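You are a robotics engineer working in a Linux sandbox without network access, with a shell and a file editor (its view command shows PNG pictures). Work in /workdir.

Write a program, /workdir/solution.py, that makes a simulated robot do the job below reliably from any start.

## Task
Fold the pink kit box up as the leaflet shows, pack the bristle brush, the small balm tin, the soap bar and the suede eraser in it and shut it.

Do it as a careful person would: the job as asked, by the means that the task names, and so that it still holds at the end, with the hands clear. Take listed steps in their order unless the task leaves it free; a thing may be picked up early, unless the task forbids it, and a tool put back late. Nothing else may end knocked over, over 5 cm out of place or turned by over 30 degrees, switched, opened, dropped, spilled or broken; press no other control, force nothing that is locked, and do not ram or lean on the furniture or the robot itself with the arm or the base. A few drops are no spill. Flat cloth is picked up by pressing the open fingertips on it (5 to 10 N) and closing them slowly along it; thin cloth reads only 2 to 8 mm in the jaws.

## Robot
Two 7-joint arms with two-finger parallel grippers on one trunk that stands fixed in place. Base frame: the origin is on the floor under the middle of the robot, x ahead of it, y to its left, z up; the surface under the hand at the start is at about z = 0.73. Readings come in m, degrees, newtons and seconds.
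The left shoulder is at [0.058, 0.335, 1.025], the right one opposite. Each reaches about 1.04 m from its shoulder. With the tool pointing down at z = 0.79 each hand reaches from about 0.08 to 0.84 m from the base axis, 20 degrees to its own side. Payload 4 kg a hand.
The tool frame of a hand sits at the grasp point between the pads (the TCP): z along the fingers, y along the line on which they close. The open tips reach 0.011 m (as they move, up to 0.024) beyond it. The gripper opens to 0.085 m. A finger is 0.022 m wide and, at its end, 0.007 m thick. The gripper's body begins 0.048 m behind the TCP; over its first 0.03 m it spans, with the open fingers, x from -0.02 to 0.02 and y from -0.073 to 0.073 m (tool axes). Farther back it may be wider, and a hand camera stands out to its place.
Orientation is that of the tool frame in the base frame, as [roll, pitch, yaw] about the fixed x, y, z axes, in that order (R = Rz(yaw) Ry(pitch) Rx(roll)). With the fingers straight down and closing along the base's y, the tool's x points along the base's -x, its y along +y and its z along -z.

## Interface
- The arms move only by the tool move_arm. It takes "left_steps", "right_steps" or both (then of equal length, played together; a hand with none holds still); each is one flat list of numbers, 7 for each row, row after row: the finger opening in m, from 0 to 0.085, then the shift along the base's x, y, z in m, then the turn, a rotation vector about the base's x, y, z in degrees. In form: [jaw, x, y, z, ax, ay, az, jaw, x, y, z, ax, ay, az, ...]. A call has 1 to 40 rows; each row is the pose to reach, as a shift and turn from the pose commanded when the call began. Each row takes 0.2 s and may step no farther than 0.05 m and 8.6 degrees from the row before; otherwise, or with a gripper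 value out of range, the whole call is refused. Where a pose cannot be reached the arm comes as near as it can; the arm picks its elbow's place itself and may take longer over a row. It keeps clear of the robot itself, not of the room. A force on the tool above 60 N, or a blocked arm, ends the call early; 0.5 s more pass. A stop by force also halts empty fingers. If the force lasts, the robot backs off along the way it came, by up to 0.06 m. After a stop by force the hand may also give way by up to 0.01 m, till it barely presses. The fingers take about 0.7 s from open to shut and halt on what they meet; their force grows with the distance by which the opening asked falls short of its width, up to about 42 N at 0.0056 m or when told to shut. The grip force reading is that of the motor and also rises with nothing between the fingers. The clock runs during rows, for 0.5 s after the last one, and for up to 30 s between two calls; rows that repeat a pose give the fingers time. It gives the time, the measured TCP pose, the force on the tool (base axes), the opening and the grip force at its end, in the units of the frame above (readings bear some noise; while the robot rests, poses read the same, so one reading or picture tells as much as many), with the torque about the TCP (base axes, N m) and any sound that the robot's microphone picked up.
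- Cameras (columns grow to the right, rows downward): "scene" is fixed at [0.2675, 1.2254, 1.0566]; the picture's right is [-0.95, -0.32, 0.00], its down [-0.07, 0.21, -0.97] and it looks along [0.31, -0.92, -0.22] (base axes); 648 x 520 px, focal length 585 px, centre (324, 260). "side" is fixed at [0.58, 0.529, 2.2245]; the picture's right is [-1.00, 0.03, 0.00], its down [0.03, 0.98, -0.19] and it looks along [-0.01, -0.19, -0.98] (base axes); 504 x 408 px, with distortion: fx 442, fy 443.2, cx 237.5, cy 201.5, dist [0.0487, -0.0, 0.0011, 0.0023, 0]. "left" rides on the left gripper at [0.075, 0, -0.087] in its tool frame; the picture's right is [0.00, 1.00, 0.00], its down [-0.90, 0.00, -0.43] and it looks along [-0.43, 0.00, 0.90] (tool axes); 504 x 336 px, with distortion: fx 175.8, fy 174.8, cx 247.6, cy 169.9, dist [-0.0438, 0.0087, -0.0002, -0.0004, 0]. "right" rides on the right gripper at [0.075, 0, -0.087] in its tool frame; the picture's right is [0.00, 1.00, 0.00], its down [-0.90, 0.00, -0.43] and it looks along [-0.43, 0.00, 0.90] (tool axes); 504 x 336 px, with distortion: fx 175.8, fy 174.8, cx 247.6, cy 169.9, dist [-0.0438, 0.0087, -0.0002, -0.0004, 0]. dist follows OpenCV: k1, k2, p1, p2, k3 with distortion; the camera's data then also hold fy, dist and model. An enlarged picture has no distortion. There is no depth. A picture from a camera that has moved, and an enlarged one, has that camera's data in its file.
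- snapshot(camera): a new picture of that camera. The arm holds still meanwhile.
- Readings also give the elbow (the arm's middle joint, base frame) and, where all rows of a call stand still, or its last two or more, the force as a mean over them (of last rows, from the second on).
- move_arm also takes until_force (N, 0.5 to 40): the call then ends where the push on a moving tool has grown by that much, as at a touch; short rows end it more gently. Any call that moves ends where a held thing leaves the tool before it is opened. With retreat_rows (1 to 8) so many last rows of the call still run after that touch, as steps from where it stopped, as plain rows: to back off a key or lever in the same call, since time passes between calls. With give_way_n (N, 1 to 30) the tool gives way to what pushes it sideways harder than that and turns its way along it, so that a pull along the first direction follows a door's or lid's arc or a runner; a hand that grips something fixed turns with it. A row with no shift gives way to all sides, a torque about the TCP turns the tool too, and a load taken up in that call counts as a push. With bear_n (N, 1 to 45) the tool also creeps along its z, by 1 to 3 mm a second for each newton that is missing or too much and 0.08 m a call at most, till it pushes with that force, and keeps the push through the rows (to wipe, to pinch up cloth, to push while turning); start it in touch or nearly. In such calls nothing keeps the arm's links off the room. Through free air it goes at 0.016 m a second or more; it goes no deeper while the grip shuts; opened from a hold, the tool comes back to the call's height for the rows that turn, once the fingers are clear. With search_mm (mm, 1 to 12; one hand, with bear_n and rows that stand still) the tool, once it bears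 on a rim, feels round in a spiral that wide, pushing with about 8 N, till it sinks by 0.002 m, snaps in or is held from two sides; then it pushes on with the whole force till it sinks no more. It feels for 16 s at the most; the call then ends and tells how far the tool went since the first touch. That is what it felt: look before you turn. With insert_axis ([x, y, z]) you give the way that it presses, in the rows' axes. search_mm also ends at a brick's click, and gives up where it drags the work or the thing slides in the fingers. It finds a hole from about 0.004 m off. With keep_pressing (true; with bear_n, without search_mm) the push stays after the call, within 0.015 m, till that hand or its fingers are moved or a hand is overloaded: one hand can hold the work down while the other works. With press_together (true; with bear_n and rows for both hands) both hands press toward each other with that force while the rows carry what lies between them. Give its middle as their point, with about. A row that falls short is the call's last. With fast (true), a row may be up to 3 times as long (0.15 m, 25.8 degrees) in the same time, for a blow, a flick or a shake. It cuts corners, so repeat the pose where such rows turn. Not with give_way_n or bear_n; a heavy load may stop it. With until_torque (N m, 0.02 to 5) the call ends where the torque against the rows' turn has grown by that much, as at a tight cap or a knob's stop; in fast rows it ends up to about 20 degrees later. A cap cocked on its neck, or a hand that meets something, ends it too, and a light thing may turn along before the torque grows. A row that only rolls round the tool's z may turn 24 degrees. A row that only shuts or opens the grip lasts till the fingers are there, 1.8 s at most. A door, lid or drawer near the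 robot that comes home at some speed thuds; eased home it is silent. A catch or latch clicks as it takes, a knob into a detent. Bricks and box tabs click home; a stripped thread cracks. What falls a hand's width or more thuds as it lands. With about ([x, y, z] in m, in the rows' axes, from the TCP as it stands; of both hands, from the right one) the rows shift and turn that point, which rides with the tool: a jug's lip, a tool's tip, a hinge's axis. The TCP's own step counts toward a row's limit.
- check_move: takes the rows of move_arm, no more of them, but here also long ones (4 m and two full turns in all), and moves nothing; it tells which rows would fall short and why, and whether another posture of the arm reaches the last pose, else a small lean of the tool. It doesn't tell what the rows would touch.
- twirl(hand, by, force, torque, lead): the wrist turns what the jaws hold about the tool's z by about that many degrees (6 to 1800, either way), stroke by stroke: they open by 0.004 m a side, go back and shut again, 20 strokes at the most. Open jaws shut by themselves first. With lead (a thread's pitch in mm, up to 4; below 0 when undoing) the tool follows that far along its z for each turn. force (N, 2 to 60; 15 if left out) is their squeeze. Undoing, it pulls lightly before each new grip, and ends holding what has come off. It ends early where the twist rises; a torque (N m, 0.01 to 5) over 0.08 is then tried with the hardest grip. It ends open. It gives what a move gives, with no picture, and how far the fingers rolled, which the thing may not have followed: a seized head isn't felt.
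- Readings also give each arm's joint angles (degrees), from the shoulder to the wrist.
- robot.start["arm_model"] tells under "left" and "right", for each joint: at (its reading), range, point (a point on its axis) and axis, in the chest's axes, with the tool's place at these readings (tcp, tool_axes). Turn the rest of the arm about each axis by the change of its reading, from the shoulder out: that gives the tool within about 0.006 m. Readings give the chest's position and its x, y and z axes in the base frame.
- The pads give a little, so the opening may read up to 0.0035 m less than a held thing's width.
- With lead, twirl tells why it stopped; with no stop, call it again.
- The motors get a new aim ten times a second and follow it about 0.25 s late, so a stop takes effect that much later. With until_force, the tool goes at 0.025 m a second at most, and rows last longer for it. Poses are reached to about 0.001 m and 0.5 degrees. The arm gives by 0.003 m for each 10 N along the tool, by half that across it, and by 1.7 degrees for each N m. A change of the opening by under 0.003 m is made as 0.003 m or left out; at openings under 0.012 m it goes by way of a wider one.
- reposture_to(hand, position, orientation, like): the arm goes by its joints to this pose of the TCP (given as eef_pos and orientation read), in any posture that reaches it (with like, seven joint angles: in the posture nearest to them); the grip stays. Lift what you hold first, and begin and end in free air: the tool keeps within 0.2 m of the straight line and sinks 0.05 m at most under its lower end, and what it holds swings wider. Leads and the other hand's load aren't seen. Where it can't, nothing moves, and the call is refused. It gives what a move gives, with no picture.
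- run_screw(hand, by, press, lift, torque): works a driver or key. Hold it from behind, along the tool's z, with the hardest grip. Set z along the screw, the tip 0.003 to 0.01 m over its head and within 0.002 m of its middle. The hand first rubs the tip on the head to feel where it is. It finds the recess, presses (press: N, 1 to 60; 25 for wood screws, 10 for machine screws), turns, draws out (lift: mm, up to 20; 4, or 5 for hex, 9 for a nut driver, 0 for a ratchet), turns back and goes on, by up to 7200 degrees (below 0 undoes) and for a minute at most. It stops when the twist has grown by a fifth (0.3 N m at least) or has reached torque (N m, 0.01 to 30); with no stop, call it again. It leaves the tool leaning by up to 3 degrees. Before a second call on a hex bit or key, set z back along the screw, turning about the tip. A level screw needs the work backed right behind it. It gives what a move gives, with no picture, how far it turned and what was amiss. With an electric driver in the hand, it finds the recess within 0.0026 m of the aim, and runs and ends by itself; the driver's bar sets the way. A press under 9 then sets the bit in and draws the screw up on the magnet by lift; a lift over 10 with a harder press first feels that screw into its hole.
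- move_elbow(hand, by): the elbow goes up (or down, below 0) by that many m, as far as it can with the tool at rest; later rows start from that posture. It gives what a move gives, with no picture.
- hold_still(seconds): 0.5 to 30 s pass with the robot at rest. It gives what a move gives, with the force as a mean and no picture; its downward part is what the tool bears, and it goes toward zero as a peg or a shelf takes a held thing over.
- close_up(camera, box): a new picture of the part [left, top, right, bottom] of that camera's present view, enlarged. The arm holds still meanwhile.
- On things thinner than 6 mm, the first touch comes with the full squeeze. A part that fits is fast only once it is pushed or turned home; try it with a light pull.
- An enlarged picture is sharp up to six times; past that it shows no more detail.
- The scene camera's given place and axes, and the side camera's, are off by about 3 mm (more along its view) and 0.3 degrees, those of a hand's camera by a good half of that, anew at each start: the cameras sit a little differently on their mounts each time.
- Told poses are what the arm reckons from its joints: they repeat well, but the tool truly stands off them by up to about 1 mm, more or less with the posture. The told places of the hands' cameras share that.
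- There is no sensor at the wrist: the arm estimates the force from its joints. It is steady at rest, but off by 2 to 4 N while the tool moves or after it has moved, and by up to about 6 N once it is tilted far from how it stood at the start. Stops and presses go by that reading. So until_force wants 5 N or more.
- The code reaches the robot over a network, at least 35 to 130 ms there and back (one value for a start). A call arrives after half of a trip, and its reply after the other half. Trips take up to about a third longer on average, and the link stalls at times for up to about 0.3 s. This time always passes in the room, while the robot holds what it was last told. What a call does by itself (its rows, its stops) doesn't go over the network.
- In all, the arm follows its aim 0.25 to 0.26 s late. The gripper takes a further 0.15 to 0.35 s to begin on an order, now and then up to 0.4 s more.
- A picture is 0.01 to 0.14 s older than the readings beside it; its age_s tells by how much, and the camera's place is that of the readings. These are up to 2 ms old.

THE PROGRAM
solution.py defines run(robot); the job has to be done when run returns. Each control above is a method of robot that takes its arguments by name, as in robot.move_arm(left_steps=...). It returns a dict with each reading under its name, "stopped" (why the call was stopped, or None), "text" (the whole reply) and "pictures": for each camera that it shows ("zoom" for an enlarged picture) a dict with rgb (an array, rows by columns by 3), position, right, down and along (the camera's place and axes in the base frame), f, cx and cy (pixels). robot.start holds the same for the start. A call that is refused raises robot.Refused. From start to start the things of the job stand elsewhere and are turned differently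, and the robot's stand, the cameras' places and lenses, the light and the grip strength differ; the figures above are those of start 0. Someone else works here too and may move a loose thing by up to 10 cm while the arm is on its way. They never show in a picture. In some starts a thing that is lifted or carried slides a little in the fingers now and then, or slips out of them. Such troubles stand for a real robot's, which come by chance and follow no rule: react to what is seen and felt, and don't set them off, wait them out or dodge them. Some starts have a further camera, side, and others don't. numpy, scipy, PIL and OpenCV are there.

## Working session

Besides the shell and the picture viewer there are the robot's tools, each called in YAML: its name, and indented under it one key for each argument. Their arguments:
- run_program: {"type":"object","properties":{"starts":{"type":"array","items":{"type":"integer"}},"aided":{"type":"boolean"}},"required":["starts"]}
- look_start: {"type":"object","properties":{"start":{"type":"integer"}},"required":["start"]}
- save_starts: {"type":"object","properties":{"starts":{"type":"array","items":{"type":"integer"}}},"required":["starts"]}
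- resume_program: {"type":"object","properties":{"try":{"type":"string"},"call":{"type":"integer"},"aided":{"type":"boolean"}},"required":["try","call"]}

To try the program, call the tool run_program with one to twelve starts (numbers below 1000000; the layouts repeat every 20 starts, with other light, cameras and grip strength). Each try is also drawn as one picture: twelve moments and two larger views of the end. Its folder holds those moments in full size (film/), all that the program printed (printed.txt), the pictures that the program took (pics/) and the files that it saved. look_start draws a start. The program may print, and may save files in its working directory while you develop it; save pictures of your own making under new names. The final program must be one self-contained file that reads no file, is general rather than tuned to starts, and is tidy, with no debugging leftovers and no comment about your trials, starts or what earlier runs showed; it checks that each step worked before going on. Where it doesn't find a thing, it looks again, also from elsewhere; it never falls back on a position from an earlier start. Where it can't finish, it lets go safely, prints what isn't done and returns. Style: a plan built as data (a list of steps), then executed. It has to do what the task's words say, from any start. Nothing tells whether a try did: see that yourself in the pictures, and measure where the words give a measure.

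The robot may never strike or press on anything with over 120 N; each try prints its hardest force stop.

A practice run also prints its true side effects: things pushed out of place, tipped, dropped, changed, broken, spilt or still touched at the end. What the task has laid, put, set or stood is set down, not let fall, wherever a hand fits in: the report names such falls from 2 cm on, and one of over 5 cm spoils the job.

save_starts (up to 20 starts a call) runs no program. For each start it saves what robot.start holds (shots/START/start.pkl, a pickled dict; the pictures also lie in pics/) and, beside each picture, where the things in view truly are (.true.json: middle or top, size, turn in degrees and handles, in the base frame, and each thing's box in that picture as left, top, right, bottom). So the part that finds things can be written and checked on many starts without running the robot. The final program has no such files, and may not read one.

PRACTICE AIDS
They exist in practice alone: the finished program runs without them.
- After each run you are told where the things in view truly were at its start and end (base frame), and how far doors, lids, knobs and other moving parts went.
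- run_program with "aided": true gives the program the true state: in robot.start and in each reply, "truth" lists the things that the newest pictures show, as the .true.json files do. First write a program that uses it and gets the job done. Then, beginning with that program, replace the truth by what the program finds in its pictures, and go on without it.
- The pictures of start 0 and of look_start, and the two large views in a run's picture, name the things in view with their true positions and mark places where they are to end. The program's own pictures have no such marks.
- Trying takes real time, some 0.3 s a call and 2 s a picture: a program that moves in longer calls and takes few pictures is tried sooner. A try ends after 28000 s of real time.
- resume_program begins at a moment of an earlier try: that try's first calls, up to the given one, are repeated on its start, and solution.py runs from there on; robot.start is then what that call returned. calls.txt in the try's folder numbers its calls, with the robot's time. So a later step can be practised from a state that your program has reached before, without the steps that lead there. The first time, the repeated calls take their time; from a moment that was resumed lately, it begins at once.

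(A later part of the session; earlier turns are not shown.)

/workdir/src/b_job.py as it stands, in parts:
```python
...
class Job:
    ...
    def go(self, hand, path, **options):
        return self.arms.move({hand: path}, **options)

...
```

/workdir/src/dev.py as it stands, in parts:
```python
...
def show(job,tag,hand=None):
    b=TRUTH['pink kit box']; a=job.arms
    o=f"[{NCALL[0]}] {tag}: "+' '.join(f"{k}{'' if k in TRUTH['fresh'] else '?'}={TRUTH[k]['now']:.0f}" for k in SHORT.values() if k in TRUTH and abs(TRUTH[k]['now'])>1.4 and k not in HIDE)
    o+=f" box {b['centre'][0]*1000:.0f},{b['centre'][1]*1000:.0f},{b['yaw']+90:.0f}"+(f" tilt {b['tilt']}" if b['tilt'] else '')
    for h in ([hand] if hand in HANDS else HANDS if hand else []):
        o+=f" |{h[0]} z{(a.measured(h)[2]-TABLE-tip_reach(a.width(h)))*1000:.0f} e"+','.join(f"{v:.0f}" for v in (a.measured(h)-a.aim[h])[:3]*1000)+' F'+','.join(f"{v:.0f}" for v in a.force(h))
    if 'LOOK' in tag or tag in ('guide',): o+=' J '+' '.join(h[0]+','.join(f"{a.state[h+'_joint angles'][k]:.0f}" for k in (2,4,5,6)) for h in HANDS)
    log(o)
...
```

```bash
cd /workdir && ls && cat mk.sh e1.py && cat src/a_rig.py
```

```text
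__pycache__
arm.py
e1.py
e1_full.py
lg.sh
lib0.py
mk.sh
mont.py
pics
rect.py
rect2.py
runs
shots
solution.py
src
start0
v
#!/bin/bash
# usage: mk.sh FIRST LAST
( cat src/a_rig.py src/b_job.py src/dev.py e1.py; echo "FIRST,LAST='${1:-sides}','${2:-shut}'" ) > solution.py; python3 -m py_compile solution.py
A=lambda k: TRUTH[k]['now']
def s_sides(job):
    job.look('flat')
    for h in ('right','left'):
        job.raise_side(h); job.let_go(OTHER[h]); job.look('side_'+h)
        job.fold_ears(h); job.look('ears_'+h)
    return min(map(A,'sL sR feL feR beL beR'.split()))>60
def s_front(job):
    HIDE.update('beL beR'.split())
    job.lift_front(); job.look('front'); HIDE.clear()
    return A('fw')>15
def s_lock(job):
    job.stand_sides()
    if A('sR')<85: return
    HIDE.update('beL beR feL feR'.split())
    job.roll_front(); HIDE.clear(); job.look('locked')
    return A('in')>85 and A('top')>80
def s_pull(job):
    HIDE.update('feL feR fw in sL sR'.split())
    job.pull(); job.look('pulled'); return 1
def s_wings(job):
    HIDE.update('feL feR fw in sL sR'.split())
    for h in ('right','left'):
        job.fold_wing(h); job.tuck_ear(h); job.let_go(OTHER[h]); job.look('wing_'+h)
    return 1
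def s_flap(job):
    HIDE.update('feL feR fw in sL sR'.split())
    job.fold_flap(); job.let_go('right'); job.look('flap'); return A('flap')>80
def s_back(job):
    HIDE.update('feL feR fw in sL sR'.split())
    job.raise_back(); job.look('back'); return A('bw')>28
def s_pack(job):
    HIDE.update('feL feR fw in sL sR beL beR'.split())
    job.travel({'left':job.box.pose((0.05,0.25,0.25),90),'right':pose(vec(TRUTH['soap bar']['centre'][0]+0.0,TRUTH['soap bar']['centre'][1]+0.05,TABLE+0.16),-90)},0.235); record(job,'goods',('right',))
    for n,w,p,h in (('bristle brush',.028,(.03,.038),-90),('small balm tin',.05,(-.022,.038),0),('soap bar',.04,(.026,-.04),-90),('suede eraser',.028,(-.027,-.04),-90)):
        job.pack(n,w,p,h)
    job.look('packed'); return 1
def s_lower(job):
    HIDE.update('feL feR fw in sL sR beL beR'.split())
    job.lower_lid(); job.look('lowered'); return 1
def s_shut(job):
    HIDE.update('feL feR fw in sL sR beL beR'.split())
    job.shut_lid(); job.look('shut'); return A('lid')>85
STAGES='sides front lock pull wings flap back pack lower shut'.split()
def run(robot):
    if robot.start['time']<0.1:
        note(robot.start)
        job=Job(robot); true_box(job); job.unwind()
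        pickle.dump(robot.start,open('rec_00_start.pkl','wb')); first='sides'
    else:
        job=resumed(robot); first=FIRST
        job.look('resumed')
    for s in STAGES[STAGES.index(first):STAGES.index(LAST)+1]:
        if not globals()['s_'+s](job): log('FAILED',s); break
import re

import cv2
import numpy as np
from scipy.spatial.transform import Rotation as Rot

HANDS = ("left", "right")
SIGN = {"left": 1, "right": -1}
OTHER = {"left": "right", "right": "left"}
DOWN = np.diag([1.0, -1.0, -1.0])
SHOULDER, ARM, WRIST = (0.058, 0.335, 1.025), 0.722, 0.31


class Failed(Exception):
    """A step could not be carried out."""


def vec(*values):
    return np.array(values, float)


def sin(degrees):
    return np.sin(np.radians(degrees))


def cos(degrees):
    return np.cos(np.radians(degrees))


def turn(axis, degrees):
    return Rot.from_rotvec(np.asarray(axis, float) * degrees, degrees=True).as_matrix()


def tool_axes(heading, lean):
    """Tool pointing down, its camera toward `heading`, its body leaning by (toward x, toward y) degrees."""
    return turn((-lean[1], lean[0], 0), 1) @ turn((0, 0, 1), heading) @ DOWN


def tip_reach(jaw):
    """How far the fingertips reach beyond the TCP at this opening."""
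    return np.sqrt(0.0575 ** 2 - (jaw / 2 - 0.0055) ** 2) - 0.033


def pose(point, heading, lean=(0, 0), jaw=0.0, spot=(0, 0, 0)):
    """The pose [x, y, z, heading, lean x, lean y, jaw] that brings a spot of the fingertips to a point."""
    tcp = point - tool_axes(heading, lean) @ (np.asarray(spot, float) + (0, 0, tip_reach(jaw)))
    return np.r_[tcp, heading, lean, jaw]


def within_reach(hand, q):
    """The pose, leaned about the fingertips toward the shoulder as far as the arm needs to get there."""
    shoulder = vec(*SHOULDER) * (1, SIGN[hand], 1)
    tip = q[:3] + tool_axes(q[3], q[4:6])[:, 2] * tip_reach(q[6])
    for _ in range(3):
        way = shoulder - q[:3] + WRIST * tool_axes(q[3], q[4:6])[:, 2]
        lack = np.linalg.norm(way) - ARM
        if lack > 0:
            q = pose(tip, q[3], q[4:6] + np.degrees(lack / WRIST) * way[:2] / np.linalg.norm(way[:2]), q[6])
    return q


class Arms:
    """Moves the hands through absolute poses and keeps track of what was last commanded."""

    def __init__(self, robot):
        self.robot, self.state = robot, robot.start
        self.aim, self.heard = {}, ""
        for hand in HANDS:
            wound = self.state[hand + "_joint angles"][6] * np.sign(self.state["arm_model"][hand]["axis"][6][2])
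            self.aim[hand] = self.measured(hand, wound)

    def call(self, name, **arguments):
        reply = getattr(self.robot, name)(**arguments)
        if "left_eef_pos" in reply:
            self.state = reply
        self.heard += " ".join(line for line in reply["text"].splitlines() if "heard:" in line)
        return reply

    def measured(self, hand, near=None):
        near = self.aim[hand][3] if near is None else near
        axes = Rot.from_euler("xyz", self.state[hand + "_orientation"], degrees=True).as_matrix()
        up = -axes[:, 2]
        lean = up[:2] / max(np.hypot(*up[:2]), 1e-9) * np.degrees(np.arctan2(np.hypot(*up[:2]), up[2]))
        ahead = turn((lean[1], -lean[0], 0), 1) @ axes[:, 0]
        heading = near + (np.degrees(np.arctan2(ahead[1], ahead[0])) - near + 180) % 360 - 180
        return np.r_[self.state[hand + "_eef_pos"], heading, lean, np.clip(self.width(hand), 0, 0.085)]

    def width(self, hand):
        return self.state[hand + "_gripper_width"]

    def force(self, hand):
        return np.array(self.state[hand + "_contact_force"])

    def rows(self, paths, step):
        """Poses, row by row, that lead through {hand: [pose, ...]} in steps of at most `step` m."""
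        rows, last = [], self.aim
        for k in range(max(map(len, paths.values()))):
            goal = {hand: within_reach(hand, path[min(k, len(path) - 1)]) for hand, path in paths.items()}
            gaps = [goal[hand] - last[hand] for hand in paths]
            count = max(max(np.linalg.norm(d[:3]) / step, (abs(d[3]) + np.hypot(*d[4:6])) / 8.2) for d in gaps)
            shares = np.linspace(0, 1, max(1, int(np.ceil(count - 1e-6))) + 1)[1:]
            rows += [{hand: last[hand] + share * gap for hand, gap in zip(paths, gaps)} for share in shares]
            last = goal
        return rows

    def move(self, paths, step=0.04, carrying=False, **options):
        """Run {hand: [pose, ...]}. Returns why it ended early, or None.

        Card that slips off the fingers also stops the robot; unless a thing is carried, the move then goes on.
        """
        rows, slips = self.rows(paths, step), 0
        while rows:
            part, rows = rows[:40], rows[40:]
            steps = {hand + "_steps": self.steps(hand, [row[hand] for row in part]) for hand in part[0]}
            reply = self.call("move_arm", **steps, **options)
            stopped = reply["stopped"] or ("out of reach" if "out of reach" in reply["text"] else None)
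            before = dict(self.aim)
            self.aim.update(part[-1])
            if not stopped:
                continue
            for hand in HANDS if reply["stopped"] else part[0]:
                self.aim[hand] = np.r_[self.measured(hand)[:6], self.aim[hand][6]]
            slips += 1
            if carrying or slips > 3 or "left the tool" not in stopped:
                return stopped
            row = re.search(r"row (\d+)", stopped)
            left = part[min(int(row.group(1)), len(part)) - 1 if row else -1:] + rows
            rows = self.rows({hand: [row.get(hand, before[hand]) for row in left] for hand in HANDS}, step)
        return None

    def steps(self, hand, poses):
        start = self.aim[hand]
        back = tool_axes(start[3], start[4:6]).T
        numbers = []
        for q in poses:
            spin = Rot.from_matrix(tool_axes(q[3], q[4:6]) @ back).as_rotvec(degrees=True)
            numbers += [float(np.clip(q[6], 0, 0.085)), *(q[:3] - start[:3]).tolist(), *spin.tolist()]
        return numbers
```

```bash
cd /workdir && cat src/b_job.py src/dev.py lg.sh
```

```text
TABLE = 0.73
HALF_X, HALF_Y, WALL = 0.0765, 0.0915, 0.0495


class Box:
    def __init__(self):
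        self.place = vec(0, 0, 0)
        self.angle = {}

    def point(self, x, y, z):
        return vec(*self.place[:2], TABLE) + turn((0, 0, 1), self.place[2]) @ vec(x, y, z)

    def pose(self, point, heading, lean=(0, 0), jaw=0.0, spot=(0, 0, 0)):
        yaw = self.place[2]
        return pose(self.point(*point), heading + yaw, turn((0, 0, 1), yaw)[:2, :2] @ lean, jaw, spot)


def raised(q, by):
    return q + vec(0, 0, by, 0, 0, 0, 0)


def at_height(q, z):
    return np.r_[q[:2], TABLE + z, q[3:]]


def toward(degrees):
    return vec(cos(degrees), sin(degrees))


class Job:
    def __init__(self, robot):
        self.arms, self.box = Arms(robot), Box()

    def go(self, hand, path, **options):
        return self.arms.move({hand: path}, **options)

    def unwind(self):
        paths = {}
        for hand in HANDS:
            q = self.arms.aim[hand].copy()
            q[3], q[6] = np.clip(q[3], -100, 100), 0
            paths[hand] = [q]
        self.arms.move(paths)

    def travel(self, goals, height=0.12):
        paths = {}
        for hand, goal in goals.items():
            now = self.arms.aim[hand]
            paths[hand] = [at_height(now, max(height, now[2] - TABLE)), at_height(goal, max(height, goal[2] - TABLE)), goal]
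        self.arms.move(paths)

    def holder(self, x, y, heading, lean):
        return self.box.pose((x, y, 0.003 + 0.011 * sin(np.hypot(*lean))), heading, lean)

    def press(self, hand, q, force, sideways=(0, 0), free=None):
        """Press down at q till the hand bears with about that force and pushes sideways as asked."""
        arms = self.arms
        free, want = arms.force(hand) if free is None else free, -vec(*sideways, -force)
        goal = raised(q, -force / 3000)
        for _ in range(4):
            self.go(hand, [goal], step=0.008)
            miss = want - (arms.force(hand) - free)
            if abs(miss[2]) < min(0.12 * force, 4) and np.linalg.norm(miss[:2]) < 4:
                break
            goal = goal - np.r_[np.clip(miss / (1600, 1600, 2300), -0.009, 0.009), 0, 0, 0, 0]
            goal[2] = max(goal[2], q[2] - 0.033)

    def let_go(self, hand, by=0.01):
        q = np.r_[self.arms.measured(hand)[:3], self.arms.aim[hand][3:]]
        self.go(hand, [q, raised(q, by)], step=0.015)

    def lift_edge(self, hand, hinge, out, length, heading, hold, angle, lean=(0, 0), force=28):
        box, arms = self.box, self.arms
        u = toward(out)
        spot = (-0.011 * cos(heading - out), 0, 0)
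        shift = vec(0, 0)
        tip = lambda r, z: box.pose((*(hinge + (r + shift[0]) * u), z + shift[1]), heading, 1.5 * u + lean, spot=spot)
        ahead = turn((0, 0, 1), box.place[2])[:2, :2] @ u
        self.travel({hand: tip(length + 0.008, 0.02), OTHER[hand]: raised(hold, 0.008)})
        self.press(OTHER[hand], hold, 42, 9 * ahead)
        self.go(hand, [tip(length + 0.008, 0.005), tip(length + 0.008, -0.002), tip(length + 0.008, -0.002)])
        shift[1] = arms.measured(hand)[2] - tip(length, 0)[2]
        r = length - force / 2100
        self.go(hand, [tip(length + 0.008, -0.001), tip(r, -0.001)], step=0.005)
        for _ in range(3):
            push = arms.force(hand)[:2] @ ahead
            if push > force - 2: break
            r -= min(0.009, (force - push) / 1400)
            self.go(hand, [tip(r, -0.001)], step=0.005)
        lag = (arms.measured(hand) - arms.aim[hand])[:2] @ ahead
        shift[0] = r + lag - length
        show(self, f'edge lag={lag*1000:.1f} shift={shift*1000}', 'both')
        self.go(hand, [tip((length - lag) * cos(a), (length - 0.008) * sin(a)) for a in np.linspace(0, angle, 7)[1:]]); show(self, 'up', hand)
        self.go(hand, [tip(length + 0.008, (length - 0.012) * sin(angle))], step=0.012); show(self, 'flip', hand)
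        return tip, lag

    def flip(self, hand, hinge, out, length, heading, hold, depth):
        tip, lag = self.lift_edge(hand, hinge, out, length, heading, hold, 38)
        self.go(hand, [tip(length + 0.008, 0.005), tip(length + 0.008, 0), tip(length + 0.008, 0), tip(length, 0), tip(length - 0.5 * lag, 0)])
        h = length - 0.0085
        arc = [tip((length - lag * k) * cos(a), h * sin(a)) for a, k in ((12, .5), (24, .4), (36, .25), (50, .1), (65, 0))]
        over = [tip(h * cos(a) + 0.0015 * sin(a), 0.0015 + h * sin(a) - 0.0015 * cos(a)) for a in [*np.arange(80, depth - 4, 14), depth, depth]]
        self.go(hand, arc + over); show(self, 'over', hand)
        self.go(hand, over[-3::-1] + [tip(0.035, 0.04)]); show(self, 'rest', hand)

    def raise_side(self, hand):
        s = SIGN[hand]
        self.flip(hand, vec(0, s * HALF_Y), 90 * s, WALL, 90 * s, self.holder(0, -0.03 * s, -90 * s, (0, -25 * s)), 141)

    def fold_ears(self, hand):
        s, box = SIGN[hand], self.box
        self.hold(OTHER[hand], self.holder(0, -0.03 * s, -90 * s, (0, -25 * s)), 18, {hand: box.pose((-0.115, s * 0.14, 0.08), 90 * s)})
        for end, depth in ((-1, 183), (1, 183)):
            def tip(a, r=0.045):
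                out = HALF_Y + np.interp(a, (0, 60, 120), (0.0073, 0.0052, 0.0073))
                return box.pose((end * (0.0735 + r * cos(a) + 0.011 * sin(a)), s * (out - r * sin(a) + 0.014 * cos(a)), 0.027 + 0.012 * max(0, sin(a))), 90 * s)
            self.travel({hand: tip(-35)}, 0.09)
            path = [tip(a) for a in np.linspace(-15, depth, 12)]
            self.go(hand, path + path[-1:]); show(self, 'ear', hand)
            self.go(hand, path[-2:3:-1] + [tip(45)]); show(self, 'back')
            self.go(hand, [tip(a) for a in (60, 80, 100, 110, 100, 90, 80, 70, 55)] + [raised(tip(55), 0.05)]); show(self, 'rest')
        tip = lambda y: box.pose((0, s * y, 0.028), 90 * s, spot=(-0.011, 0, 0))
        self.travel({hand: tip(0.14)}, 0.09)
        self.go(hand, [tip(0.0935), tip(0.0935), tip(0.125)], step=0.015); show(self, 'nudge')
        self.let_go(OTHER[hand])

    def hold(self, hand, q, force, others={}, height=0.12):
        self.travel({hand: raised(q, 0.008), **others}, height)
        self.press(hand, q, force)

    def lift_front(self):
        hold = self.holder(0.015, -0.01, 0, (12, 18))
        tip, _ = self.lift_edge('right', vec(-0.1285, -0.01), 180, 0.051, 0, hold, 48, (0, -12))
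        at = lambda *points: [tip(-x / 1000 - 0.1285, z / 1000) for x, z in points]
        self.go('right', at((-190, 5), (-190, 0), (-190, 0), (-176, 0), (-172, 10), (-162, 28), (-145, 48)), step=0.015); show(self, 'front up', 'right')
        self.go('right', at((-122, 65), (-101, 76), (-84, 80), (-67, 80)), step=0.015); show(self, 'front up', 'right')
        self.go('right', at((-100, 84), (-160, 100)), step=0.025); show(self, 'front rest')
        self.let_go('left')

    def stand_sides(self):
        box = self.box
        around = lambda y, z, jaw: box.pose((-0.035, y, z), 180, jaw=jaw)
        ears = lambda y, z: box.pose((0.075, y, z), 0, jaw=0.085)
        self.travel({'right': around(-0.104, 0.07, 0.05), 'left': ears(0.014, 0.075)}, 0.13)
        self.go('right', [around(-0.104, 0.008, 0.05), around(-0.098, 0.007, 0.028), around(-0.0935, 0.006, 0.014), around(-0.0915, 0.005, 0.006)], step=0.02); show(self, 'around', 'right')
        self.go('left', [ears(0.014, 0.058), ears(0.007, 0.05), ears(0, 0.044)], step=0.008); show(self, 'ears', 'left')
        self.press('left', ears(0, 0.044), 20); show(self, 'ears', 'left')
        self.go('right', [around(-0.0915, 0.006, 0.025), around(-0.0915, 0.07, 0.025), box.pose((-0.08, -0.13, 0.13), 180)]); show(self, 'off')

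    def roll_front(self):
        box, hand, arms = self.box, 'right', self.arms
        y, lean = -0.035, (0, -18)
        shut = lambda x, z: box.pose((x, y, z + 0.0035), 90, lean)
        self.travel({hand: shut(-0.185, 0.035)}, 0.13)
        self.go(hand, [shut(x / 1000, z / 1000) for x, z in ((-150, 42), (-122, 58), (-101, 65), (-81, 67))], step=0.015); show(self, 'wall up', 'both')
        self.go(hand, [shut(x / 1000, z / 1000) for x, z in ((-67, 59), (-63, 53), (-60, 48), (-57, 42), (-57, 38))], step=0.012); show(self, 'crease', 'both')
        fingers = lambda x, z, front=-0.078: box.pose(((x + front) / 2, y, z + 0.0035), 90, lean, jaw=x - front)
        self.go(hand, [shut(-0.055, 0.064), fingers(-0.05, 0.064, -0.11), fingers(-0.05, 0.064, -0.11), fingers(-0.041, 0.06, -0.11)]); show(self, 'open', hand)
        roll = lambda *points: self.go(hand, [fingers(x / 1000, z / 1000, f / 1000) for x, z, f in points for _ in range(2)], step=0.012)
        roll((-39, 45, -105), (-38, 42, -78), (-38, 34, -78), (-43, 26, -78), (-52, 19, -78)); show(self, 'roll', 'both')
        roll((-60, 17, -78), (-65, 18, -78), (-65, 18, -78)); show(self, f'roll w={self.arms.width(hand)*1000:.1f}', 'both')
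        self.let_go('left', 0.04); show(self, 'ears free', 'both')
        roll((-72, 20, -75), (-72, 20, -75)); show(self, f'roll w={self.arms.width(hand)*1000:.1f} g={self.arms.state["right_grip_force"]}', hand)
        top = lambda z: box.pose((-0.072, 0.055, z + 0.004), 90, (0, 22))
        self.go('left', [box.pose((0.03, 0.07, 0.1), 45, (0, 15)), top(0.08), top(0.058)]); show(self, 'over', 'both')
        free = arms.force('left')
        arms.heard = ''
        for _ in range(3):
            self.go(hand, [fingers(-0.069, 0.02, -0.078)] * 3); show(self, f'light w={self.arms.width(hand)*1000:.1f} g={self.arms.state["right_grip_force"]}', hand)
            self.press('left', top(0.053), 47, free=free); show(self, 'lock', 'both')
            self.go(hand, [fingers(-0.069, 0.013, -0.078)] * 2, step=0.004); show(self, 'drag', 'both')
            self.go(hand, [fingers(-0.063, 0.013, -0.081)] * 3); show(self, 'home', 'both')
            if 'click' in arms.heard: break
            self.let_go('left', 0.005)
            roll((-72, 20, -75), (-72, 20, -75))
        self.let_go('left', 0.06)
        self.go(hand, [fingers(-0.02, 0.03, -0.105)] * 3 + [fingers(-0.02, 0.09, -0.105)]); show(self, 'free')

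    def pull(self):
        box = self.box
        way = box.place[0] - 0.44
        if way > 0.008:
            fingers = lambda x, z: box.pose((x, 0, z), 0, jaw=0.085, spot=(-0.011, 0, 0))
            self.travel({'left': fingers(-0.05, 0.022), 'right': box.pose((-0.1, -0.22, 0.2), -90)})
            self.go('left', [fingers(-0.068 - way, 0.022)], step=0.012); show(self, 'pulled', 'left')
            self.go('left', [fingers(-0.055 - way, 0.022), fingers(-0.055 - way, 0.08)])

    def look(self, tag):
        self.travel({h: self.box.pose((0.05, SIGN[h] * 0.09, 0.212), 90 * SIGN[h], (0, 15 * SIGN[h])) for h in HANDS}, 0.235)
        record(self, tag)

    def fold_wing(self, hand):
        s = SIGN[hand]
        self.flip(hand, vec(0.21, s * 0.087), 90 * s, 0.041, 90 * s, self.holder(0.2, -0.035 * s, -90 * s, (0, -25 * s)), 98)

    def tuck_ear(self, hand, depth=178):
        s, box = SIGN[hand], self.box
        tip = lambda a, r=0.044: box.pose((0.0735 + r * cos(a) + 0.011 * sin(a), s * (HALF_Y - r * sin(a) + 0.0125 * cos(a)), 0.028), 90 * s)
        self.travel({hand: tip(50)}, 0.09)
        path = [tip(a) for a in np.linspace(50, depth, 9)]
        self.go(hand, path + path[-1:]); show(self, 'ear', hand)
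        self.go(hand, path[-2:1:-1] + [raised(path[1], 0.05)]); show(self, 'rest')

    def fold_flap(self):
        self.flip('left', vec(0.27, 0), 0, 0.0405, 0, self.holder(0.16, -0.01, -90, (-10, -25)), 186)

    def behind_lid(self, wall, lid=0, reach=0.124):
        """The pose of the shut left hand that holds the back wall and the lid at these angles."""
        if lid == 0:
            x, z = HALF_X + np.interp(wall, (20, 50), (0.191, 0.194)) * cos(wall) + 0.0015 * sin(wall), 0.194 * sin(wall) - 0.02
        else:
            x, z = HALF_X - reach * sin(lid) + 0.0015 * cos(lid), 0.05 + reach * cos(lid) + 0.0015 * sin(lid)
        return self.box.pose((x, 0, z), 0, spot=(-0.011, 0, 0))

    def raise_back(self):
        box = self.box
        hold = self.holder(-0.025, -0.01, -90, (-10, -25))
        def flap(a, jaw, up=0.015):
            return box.pose((HALF_X + 0.194 * cos(a) - up * sin(a), 0, 0.0015 + 0.194 * sin(a) + up * cos(a)), -90, (-a, 0), jaw)
        self.travel({'left': flap(0, 0.03, 0.055), 'right': raised(hold, 0.008)}, 0.1)
        self.press('right', hold, 20)
        self.go('left', [flap(0, 0.03), flap(0, 0.0), flap(0, 0.0)]); show(self, f'pinch w={self.arms.width("left")}', 'both')
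        self.go('left', [flap(a, 0) for a in (8, 16, 24, 32, 40, 48)]); show(self, 'lifted', 'both')
        self.go('left', [flap(a, 0) for a in (40, 32, 24, 18)] + [flap(18, 0.03)] * 2 + [flap(18, 0.03, 0.06)]); show(self, 'released', 'both')
        start = self.behind_lid(8) + np.r_[box.point(0.014, 0, 0) - box.point(0, 0, 0), 0, 0, 0, 0]
        self.travel({'left': start}, 0.14); show(self, 'behind', 'left')
        for angles in ((8, 15, 22), (30, 40), (50, 60, 70, 80, 90)):
            self.go('left', [self.behind_lid(a) for a in angles], step=0.025); show(self, f'up {angles[-1]}', 'left')
        self.go('left', [self.behind_lid(90, a) for a in (8, 16)], step=0.025); show(self, 'over', 'left')
        self.go('left', [self.behind_lid(90, 8)] + [self.behind_lid(a) for a in (85, 70, 55, 40, 30)]); show(self, 'rest', 'left')
        self.let_go('right'); show(self, 'free')

    def pack(self, name, width, place, heading):
        box, arms = self.box, self.arms
        t = TRUTH[name]
        hand = 'right' if box.place[1] < 0.23 else 'left'
        at = vec(*t['centre'][:2], t['foot_top_z'][0] + 0.004)
        yaw = heading if 'tin' in name else t['yaw']
        take = lambda jaw: np.r_[pose(at, yaw, jaw=width)[:6], jaw]
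        self.travel({hand: take(width + 0.02), OTHER[hand]: box.pose((0.05, -SIGN[hand] * 0.25 - (0.3 if hand == 'left' else 0), 0.25), -90 * SIGN[hand])}, 0.2)
        self.go(hand, [take(width - 0.005)] * 3); show(self, f'grip {name} w={arms.width(hand)*1000:.1f} g={arms.state[hand+"_grip_force"]}', hand)
        put = lambda z, jaw: np.r_[box.pose((*place, z), heading, jaw=width)[:6], jaw]
        self.travel({hand: put(0.018, width - 0.005)}, 0.13)
        self.go(hand, [put(0.004, width - 0.005)], step=0.005, until_force=6); show(self, 'down', hand)
        q = arms.aim[hand].copy(); q[6] = width + 0.01
        self.go(hand, [q, q, q, at_height(q, 0.11)])

    def straddle(self, hand, lid, depth=0.0, lift=0.0):
        """One fingertip lies on the lid, the other beside its wing, `depth` inside the wing's upright place."""
        s, jaw, slope = SIGN[hand], 0.066, 90 - lid
        ahead = np.interp(lid, (41, 62), (0.08, 0.094))
        x, z = HALF_X - ahead, 0.05 + (ahead * sin(slope) + 0.0015) / cos(slope)
        return self.box.pose((x + 0.011, s * (0.0885 - depth), z - jaw * sin(35) + lift), 0, (0, 35 * s), jaw, (0, -s * jaw / 2, 0))

    def lower_lid(self):
        box = self.box
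        self.guide()
        self.travel({'left': self.behind_lid(28) + np.r_[0.008, 0, 0, 0, 0, 0, 0]}, 0.22)
        self.go('left', [self.behind_lid(a) for a in (32, 40, 50, 60, 70, 80, 90)] + [self.behind_lid(90, a) for a in (10, 20, 30, 38, 44, 41)], step=0.025); show(self, 'up', 'both')
        self.let_go('right'); show(self, 'let go')
        self.go('right', [box.pose((-0.1, -0.16, 0.1), 90, (-10, -25)), self.straddle('right', 41, -0.075, 0.01), self.straddle('right', 41, -0.035, 0.006), self.straddle('right', 41, -0.035)]); show(self, 'right on', 'both')
        self.go('left', [raised(self.arms.aim['left'], 0.02), self.straddle('left', 41, -0.035, 0.04), self.straddle('left', 41, -0.035)]); show(self, 'left on', 'both')
        both = lambda *ways: self.arms.move({h: [self.straddle(h, *w) for w in ways] for h in HANDS}, step=0.01)
        both((41, 0.0)); show(self, 'squeeze', 'both')
        both((41, 0.006)); show(self, 'squeeze', 'both')
        for a in (48, 54):
            both((a, 0.006)); show(self, f'lid {a}', 'both')
        both((54, -0.015)); show(self, 'ease', 'both')
        both((54, -0.015, 0.04)); show(self, 'lift', 'both')

    def shoehorn(self, x, z):
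        lean = (-23, -np.clip(100 * (self.box.place[1] - 0.13), 0, 14))
        return self.box.pose((x, -0.04, z), 180, lean, spot=(-0.011, 0, 0))

    def guide(self):
        self.travel({'right': self.shoehorn(-0.095, 0.067)}, 0.12)
        self.go('right', [self.shoehorn(-0.059, 0.067)], step=0.02)
        self.press('right', self.shoehorn(-0.059, 0.061), 15); show(self, 'guide', 'right')

    def shut_lid(self):
        box = self.box
        self.guide()
        self.travel({'left': self.behind_lid(90, 55, 0.095)}, 0.16)
        for lids in ((64,), (69,), (74,), (79,)):
            self.go('left', [self.behind_lid(90, a, 0.095) for a in lids], step=0.015); show(self, f'lid {lids[-1]}', 'both')
        self.go('right', [self.shoehorn(-0.085, 0.07), box.pose((-0.11, -0.1, 0.1), 180, (-5, -15))]); show(self, 'away')
        for a in (84, 88, 92, 95):
            stop = self.go('left', [self.behind_lid(90, a, 0.095)], step=0.015, until_force=15); show(self, f'lid {a}', 'left')
            if stop: break
        self.let_go('left', 0.1); show(self, 'free')

# ---------------------------------------------------------------- development helpers
import time, pickle
np.set_printoptions(precision=1, suppress=True, linewidth=200)
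SHORT={'left side':'sL','right side':'sR','left front ear':'feL','right front ear':'feR','left back ear':'beL','right back ear':'beR','front wall':'fw','wall top':'top','inner wall':'in','back wall':'bw','lid':'lid','left lid wing':'wL','right lid wing':'wR','lid flap':'flap'}
TRUTH={}
LOG=open('log.txt','w')
def log(*a): print(*a,file=LOG,flush=True)
HIDE=set()
_call=Arms.call
NCALL=[0]
def note(r):
    if r.get('truth'): TRUTH['fresh']=set()
    for t in r.get('truth') or []:
        n=t['name'].replace('pink kit box ',''); n=SHORT.get(n,n); TRUTH[n]=t; TRUTH['fresh'].add(n)
def call(self,name,**a):
    r=_call(self,name,**a); note(r)
    if name not in('check_move',): NCALL[0]+=1
    if r.get('stopped') and 'as much as was asked' not in r['stopped']: log('   STOP',NCALL[0],r['stopped'][:200])
    for l in r['text'].split('\n'):
        if any(w in l for w in ('sound','heard','short','click','thud')): log('   NOTE',NCALL[0],l.replace('approached as far as the arm can','')[:160])
    return r
Arms.call=call
def show(job,tag,hand=None):
    b=TRUTH['pink kit box']; a=job.arms
    o=f"[{NCALL[0]}] {tag}: "+' '.join(f"{k}{'' if k in TRUTH['fresh'] else '?'}={TRUTH[k]['now']:.0f}" for k in SHORT.values() if k in TRUTH and abs(TRUTH[k]['now'])>1.4 and k not in HIDE)
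    o+=f" box {b['centre'][0]*1000:.0f},{b['centre'][1]*1000:.0f},{b['yaw']+90:.0f}"+(f" tilt {b['tilt']}" if b['tilt'] else '')
    for h in ([hand] if hand in HANDS else HANDS if hand else []):
        o+=f" |{h[0]} z{(a.measured(h)[2]-TABLE-tip_reach(a.width(h)))*1000:.0f} e"+','.join(f"{v:.0f}" for v in (a.measured(h)-a.aim[h])[:3]*1000)+' F'+','.join(f"{v:.0f}" for v in a.force(h))
    if 'LOOK' in tag or tag in ('guide',): o+=' J '+' '.join(h[0]+','.join(f"{a.state[h+'_joint angles'][k]:.0f}" for k in (2,4,5,6)) for h in HANDS)
    log(o)
_cams={}
def zoom(job,cam,p,half=0.12):
    a=job.arms
    if cam not in _cams or cam in HANDS: _cams[cam]=(cam not in HANDS and a.robot.start['pictures'].get(cam)) or a.call('snapshot',camera=cam)['pictures'][cam]
    c=_cams[cam]; d=job.box.point(*p)-c['position']; z=d@c['along']
    u=c['cx']+c['f']*(d@c['right'])/z; v=c['cy']+c['f']*(d@c['down'])/z; k=c['f']*half/z
    H,W=c['rgb'].shape[:2]
    return a.call('close_up',camera=cam,box=[int(max(0,u-k)),int(max(0,v-k*.8)),int(min(W,u+k)),int(min(H,v+k*.8))])
def true_place():
    b=TRUTH['pink kit box']; F=TRUTH['fresh']; P=[(0,0)]; Q=[b['centre'][:2]]
    flat=lambda *ks: all(k in TRUTH and abs(TRUTH[k]['now'])<2.5 for k in ks)
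    for k,p,ok in (('sL',(0,.0915),1),('sR',(0,-.0915),1),('fw',(-.0765,0),1),('bw',(.0765,0),1),('lid',(.126,0),flat('bw')),('flap',(.27,0),flat('bw','lid'))):
        if ok and k in F: P.append(p); Q.append(TRUTH[k]['pivot'][:2])
    for k in ('lid','flap'):
        if k in F and 'bw' in F and 'lid' in F and not flat('bw'):
            w,l=TRUTH['bw']['now'],TRUTH['lid']['now']
            P.append((.0765+.0495*cos(w)+(.144*cos(w+l) if k=='flap' else 0),0)); Q.append(TRUTH[k]['pivot'][:2])
    P,Q=np.array(P),np.array(Q); p,q=P-P.mean(0),Q-Q.mean(0)
    S=(p*p).sum(); y0=b['yaw']+90
    yaw=np.degrees(np.arctan2((p[:,0]*q[:,1]-p[:,1]*q[:,0]).sum(),(p*q).sum())) if S>0.004 else y0
    w=S/(np.degrees(.0003)**2); yaw=(yaw*w+y0/.09)/(w+1/.09)
    return np.r_[Q.mean(0)-turn((0,0,1),yaw)[:2,:2]@P.mean(0),yaw]
def true_box(job):
    job.box.place=true_place()
    for k in SHORT.values():
        if k in TRUTH: job.box.angle[k]=TRUTH[k]['now']
NREC=[0]
def record(job,tag,cams=HANDS):
    pics={}; fresh=set()
    for c in cams:
        pics[c]=job.arms.call('snapshot',camera=c)['pictures'][c]; fresh|=TRUTH['fresh']
    TRUTH['fresh']=fresh; true_box(job); NREC[0]+=1
    pickle.dump(dict(pics=pics,truth=dict(TRUTH),place=job.box.place,aim=dict(job.arms.aim)),open(f'rec_{NREC[0]:02d}_{tag}.pkl','wb'))
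    show(job,'== LOOK '+tag+f' t={job.arms.state["time"]}')

_move=Arms.move
AIMS={}
def move(self,*a,**k):
    r=_move(self,*a,**k); AIMS[round(self.state['time'],1)]={h:self.aim[h].tolist() for h in HANDS}
    pickle.dump(AIMS,open('aims.pkl','wb')); return r
Arms.move=move
def resumed(robot,heads=None,aims=None):
    note(robot.start); robot.start.setdefault('arm_model',{'left':{'axis':[[0,0,-1]]*7},'right':{'axis':[[0,0,1]]*7}}); robot.start.setdefault('pictures',{})
    job=Job(robot); true_box(job)
    if aims:
        for h in HANDS: job.arms.aim[h]=np.array(aims[h])
    log({h:job.arms.aim[h].round(3).tolist() for h in HANDS})
    return job
#!/bin/bash
# usage: lg.sh run start [grep pattern]
d=$(ls -d runs/*$1_start$2 | tail -1); echo "== $d"; grep -E "${3:-.}" $d/log.txt | cut -c1-${4:-150}
```

```bash
cd /workdir && python3 - <<'E'
s=open('src/b_job.py').read()
s=s.replace("""            self.go(hand, [fingers(-0.069, 0.013, -0.078)] * 2, step=0.004); show(self, 'drag', 'both')
""","""            if 'click' not in arms.heard:
                self.go(hand, [fingers(-0.069, 0.013, -0.078)] * 2, step=0.004); show(self, 'drag', 'both')
""")
open('src/b_job.py','w').write(s)
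E
./mk.sh sides shut; ./lg.sh 049 7 . 170 | tail -22
```

```text
[3] == LOOK resumed t=164.8: sL=71 sR=71 feL=89 feR=92 beL=89 beR=90 in=26 box 572,169,-1 J l21,-29,78,-74 r11,-22,79,-115
[5] around: sL=71 sR=90 feL?=89 feR=92 beL=89 beR=90 fw=35 in=26 box 572,169,-1 |r z5 e0,0,-0 F0,-1,3
[6] ears: sL=87 sR=90 feL?=89 feR=92 beL=88 beR=90 fw=35 in=26 box 572,170,-1 |l z44 e-0,-1,1 F-1,1,5
[10] ears: sL=92 sR=92 feL?=89 feR=92 beL=84 beR=85 fw=35 in=26 box 571,169,-1 |l z34 e4,-2,11 F-2,1,20
[11] off: sL=92 sR=92 feL=89 feR=92 beL=84 beR=85 fw?=35 in?=26 box 571,169,-1
[13] wall up: sL=92 sR=92 fw=86 top=5 in=34 box 571,169,-1 tilt 1 |l z32 e3,-1,9 F-2,1,18 |r z70 e0,-0,1 F-0,-0,0
[14] crease: sL=92 sR=92 fw=91 top=65 in=46 box 575,170,-1 |l z31 e3,-1,9 F-2,1,16 |r z52 e3,2,12 F-1,-0,14
[15] open: sL=92 sR=92 fw=90 top=46 in=36 box 575,170,-1 |r z64 e0,-1,1 F1,0,1
[16] roll: sL=92 sR=92 fw=90 top=66 in=81 box 575,170,-1 |l z31 e3,-1,9 F-2,1,16 |r z26 e4,0,4 F4,-1,4
   STOP 17 stopped in row 6 (right hand): the held thing left the tool; the commanded pose is now the measured one
[18] roll w=12.4: sL=92 sR=92 fw=90 top=66 in=108 box 575,170,-1 |l z31 e3,-1,8 F-2,1,15 |r z21 e2,-1,1 F4,-1,-2
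[19] ears free: sL=88 sR=88 fw=90 top=66 in=108 box 573,170,-1 |l z68 e-0,-0,-1 F-2,1,1 |r z21 e0,0,0 F1,-1,-1
[20] roll w=9.2 g=19.1: sL=88 sR=88 fw=90 top=66 in=114 box 571,170,-1 |r z22 e-0,0,-1 F1,-2,-2
[21] over: sL=88 sR=88 fw=90 top=65 in=114 box 571,171,-1 |l z59 e-0,0,-1 F0,2,2 |r z22 e-0,0,-0 F1,-1,-2
[22] light w=10.4 g=3.5: sL=88 sR=88 fw=90 top=61 in=117 box 571,171,-1 |r z22 e-0,1,-0 F1,-2,-1
   NOTE 23 heard: click, click
[25] lock: sL=89 sR=89 fw=90 top=89 in=91 box 571,170,-1 |l z52 e6,-1,23 F-1,1,46 |r z22 e-0,1,-0 F3,-1,-1
   STOP 26 stopped in row 3 (right hand): the held thing left the tool; the commanded pose is now the measured one
[27] drag: sL=90 sR=90 fw=90 top=94 in=86 box 572,171,-1 |l z52 e7,0,23 F-2,2,48 |r z18 e1,1,3 F2,-0,3
[28] home: sL=90 sR=90 fw=90 top=94 in=86 box 572,171,-1 |l z52 e7,0,23 F-2,2,48 |r z15 e-1,-0,-0 F2,-0,-0
[30] free: sL=90 sR=90 fw=89 top=93 in=86 box 578,172,-1
[33] == LOOK locked t=227.9: sL=90 sR=90 feL=90 feR=90 beL=87 beR=88 fw=89 top=93 in=86 box 578,172,-1 J l18,-27,78,-76 r13,-24,80,-115
```

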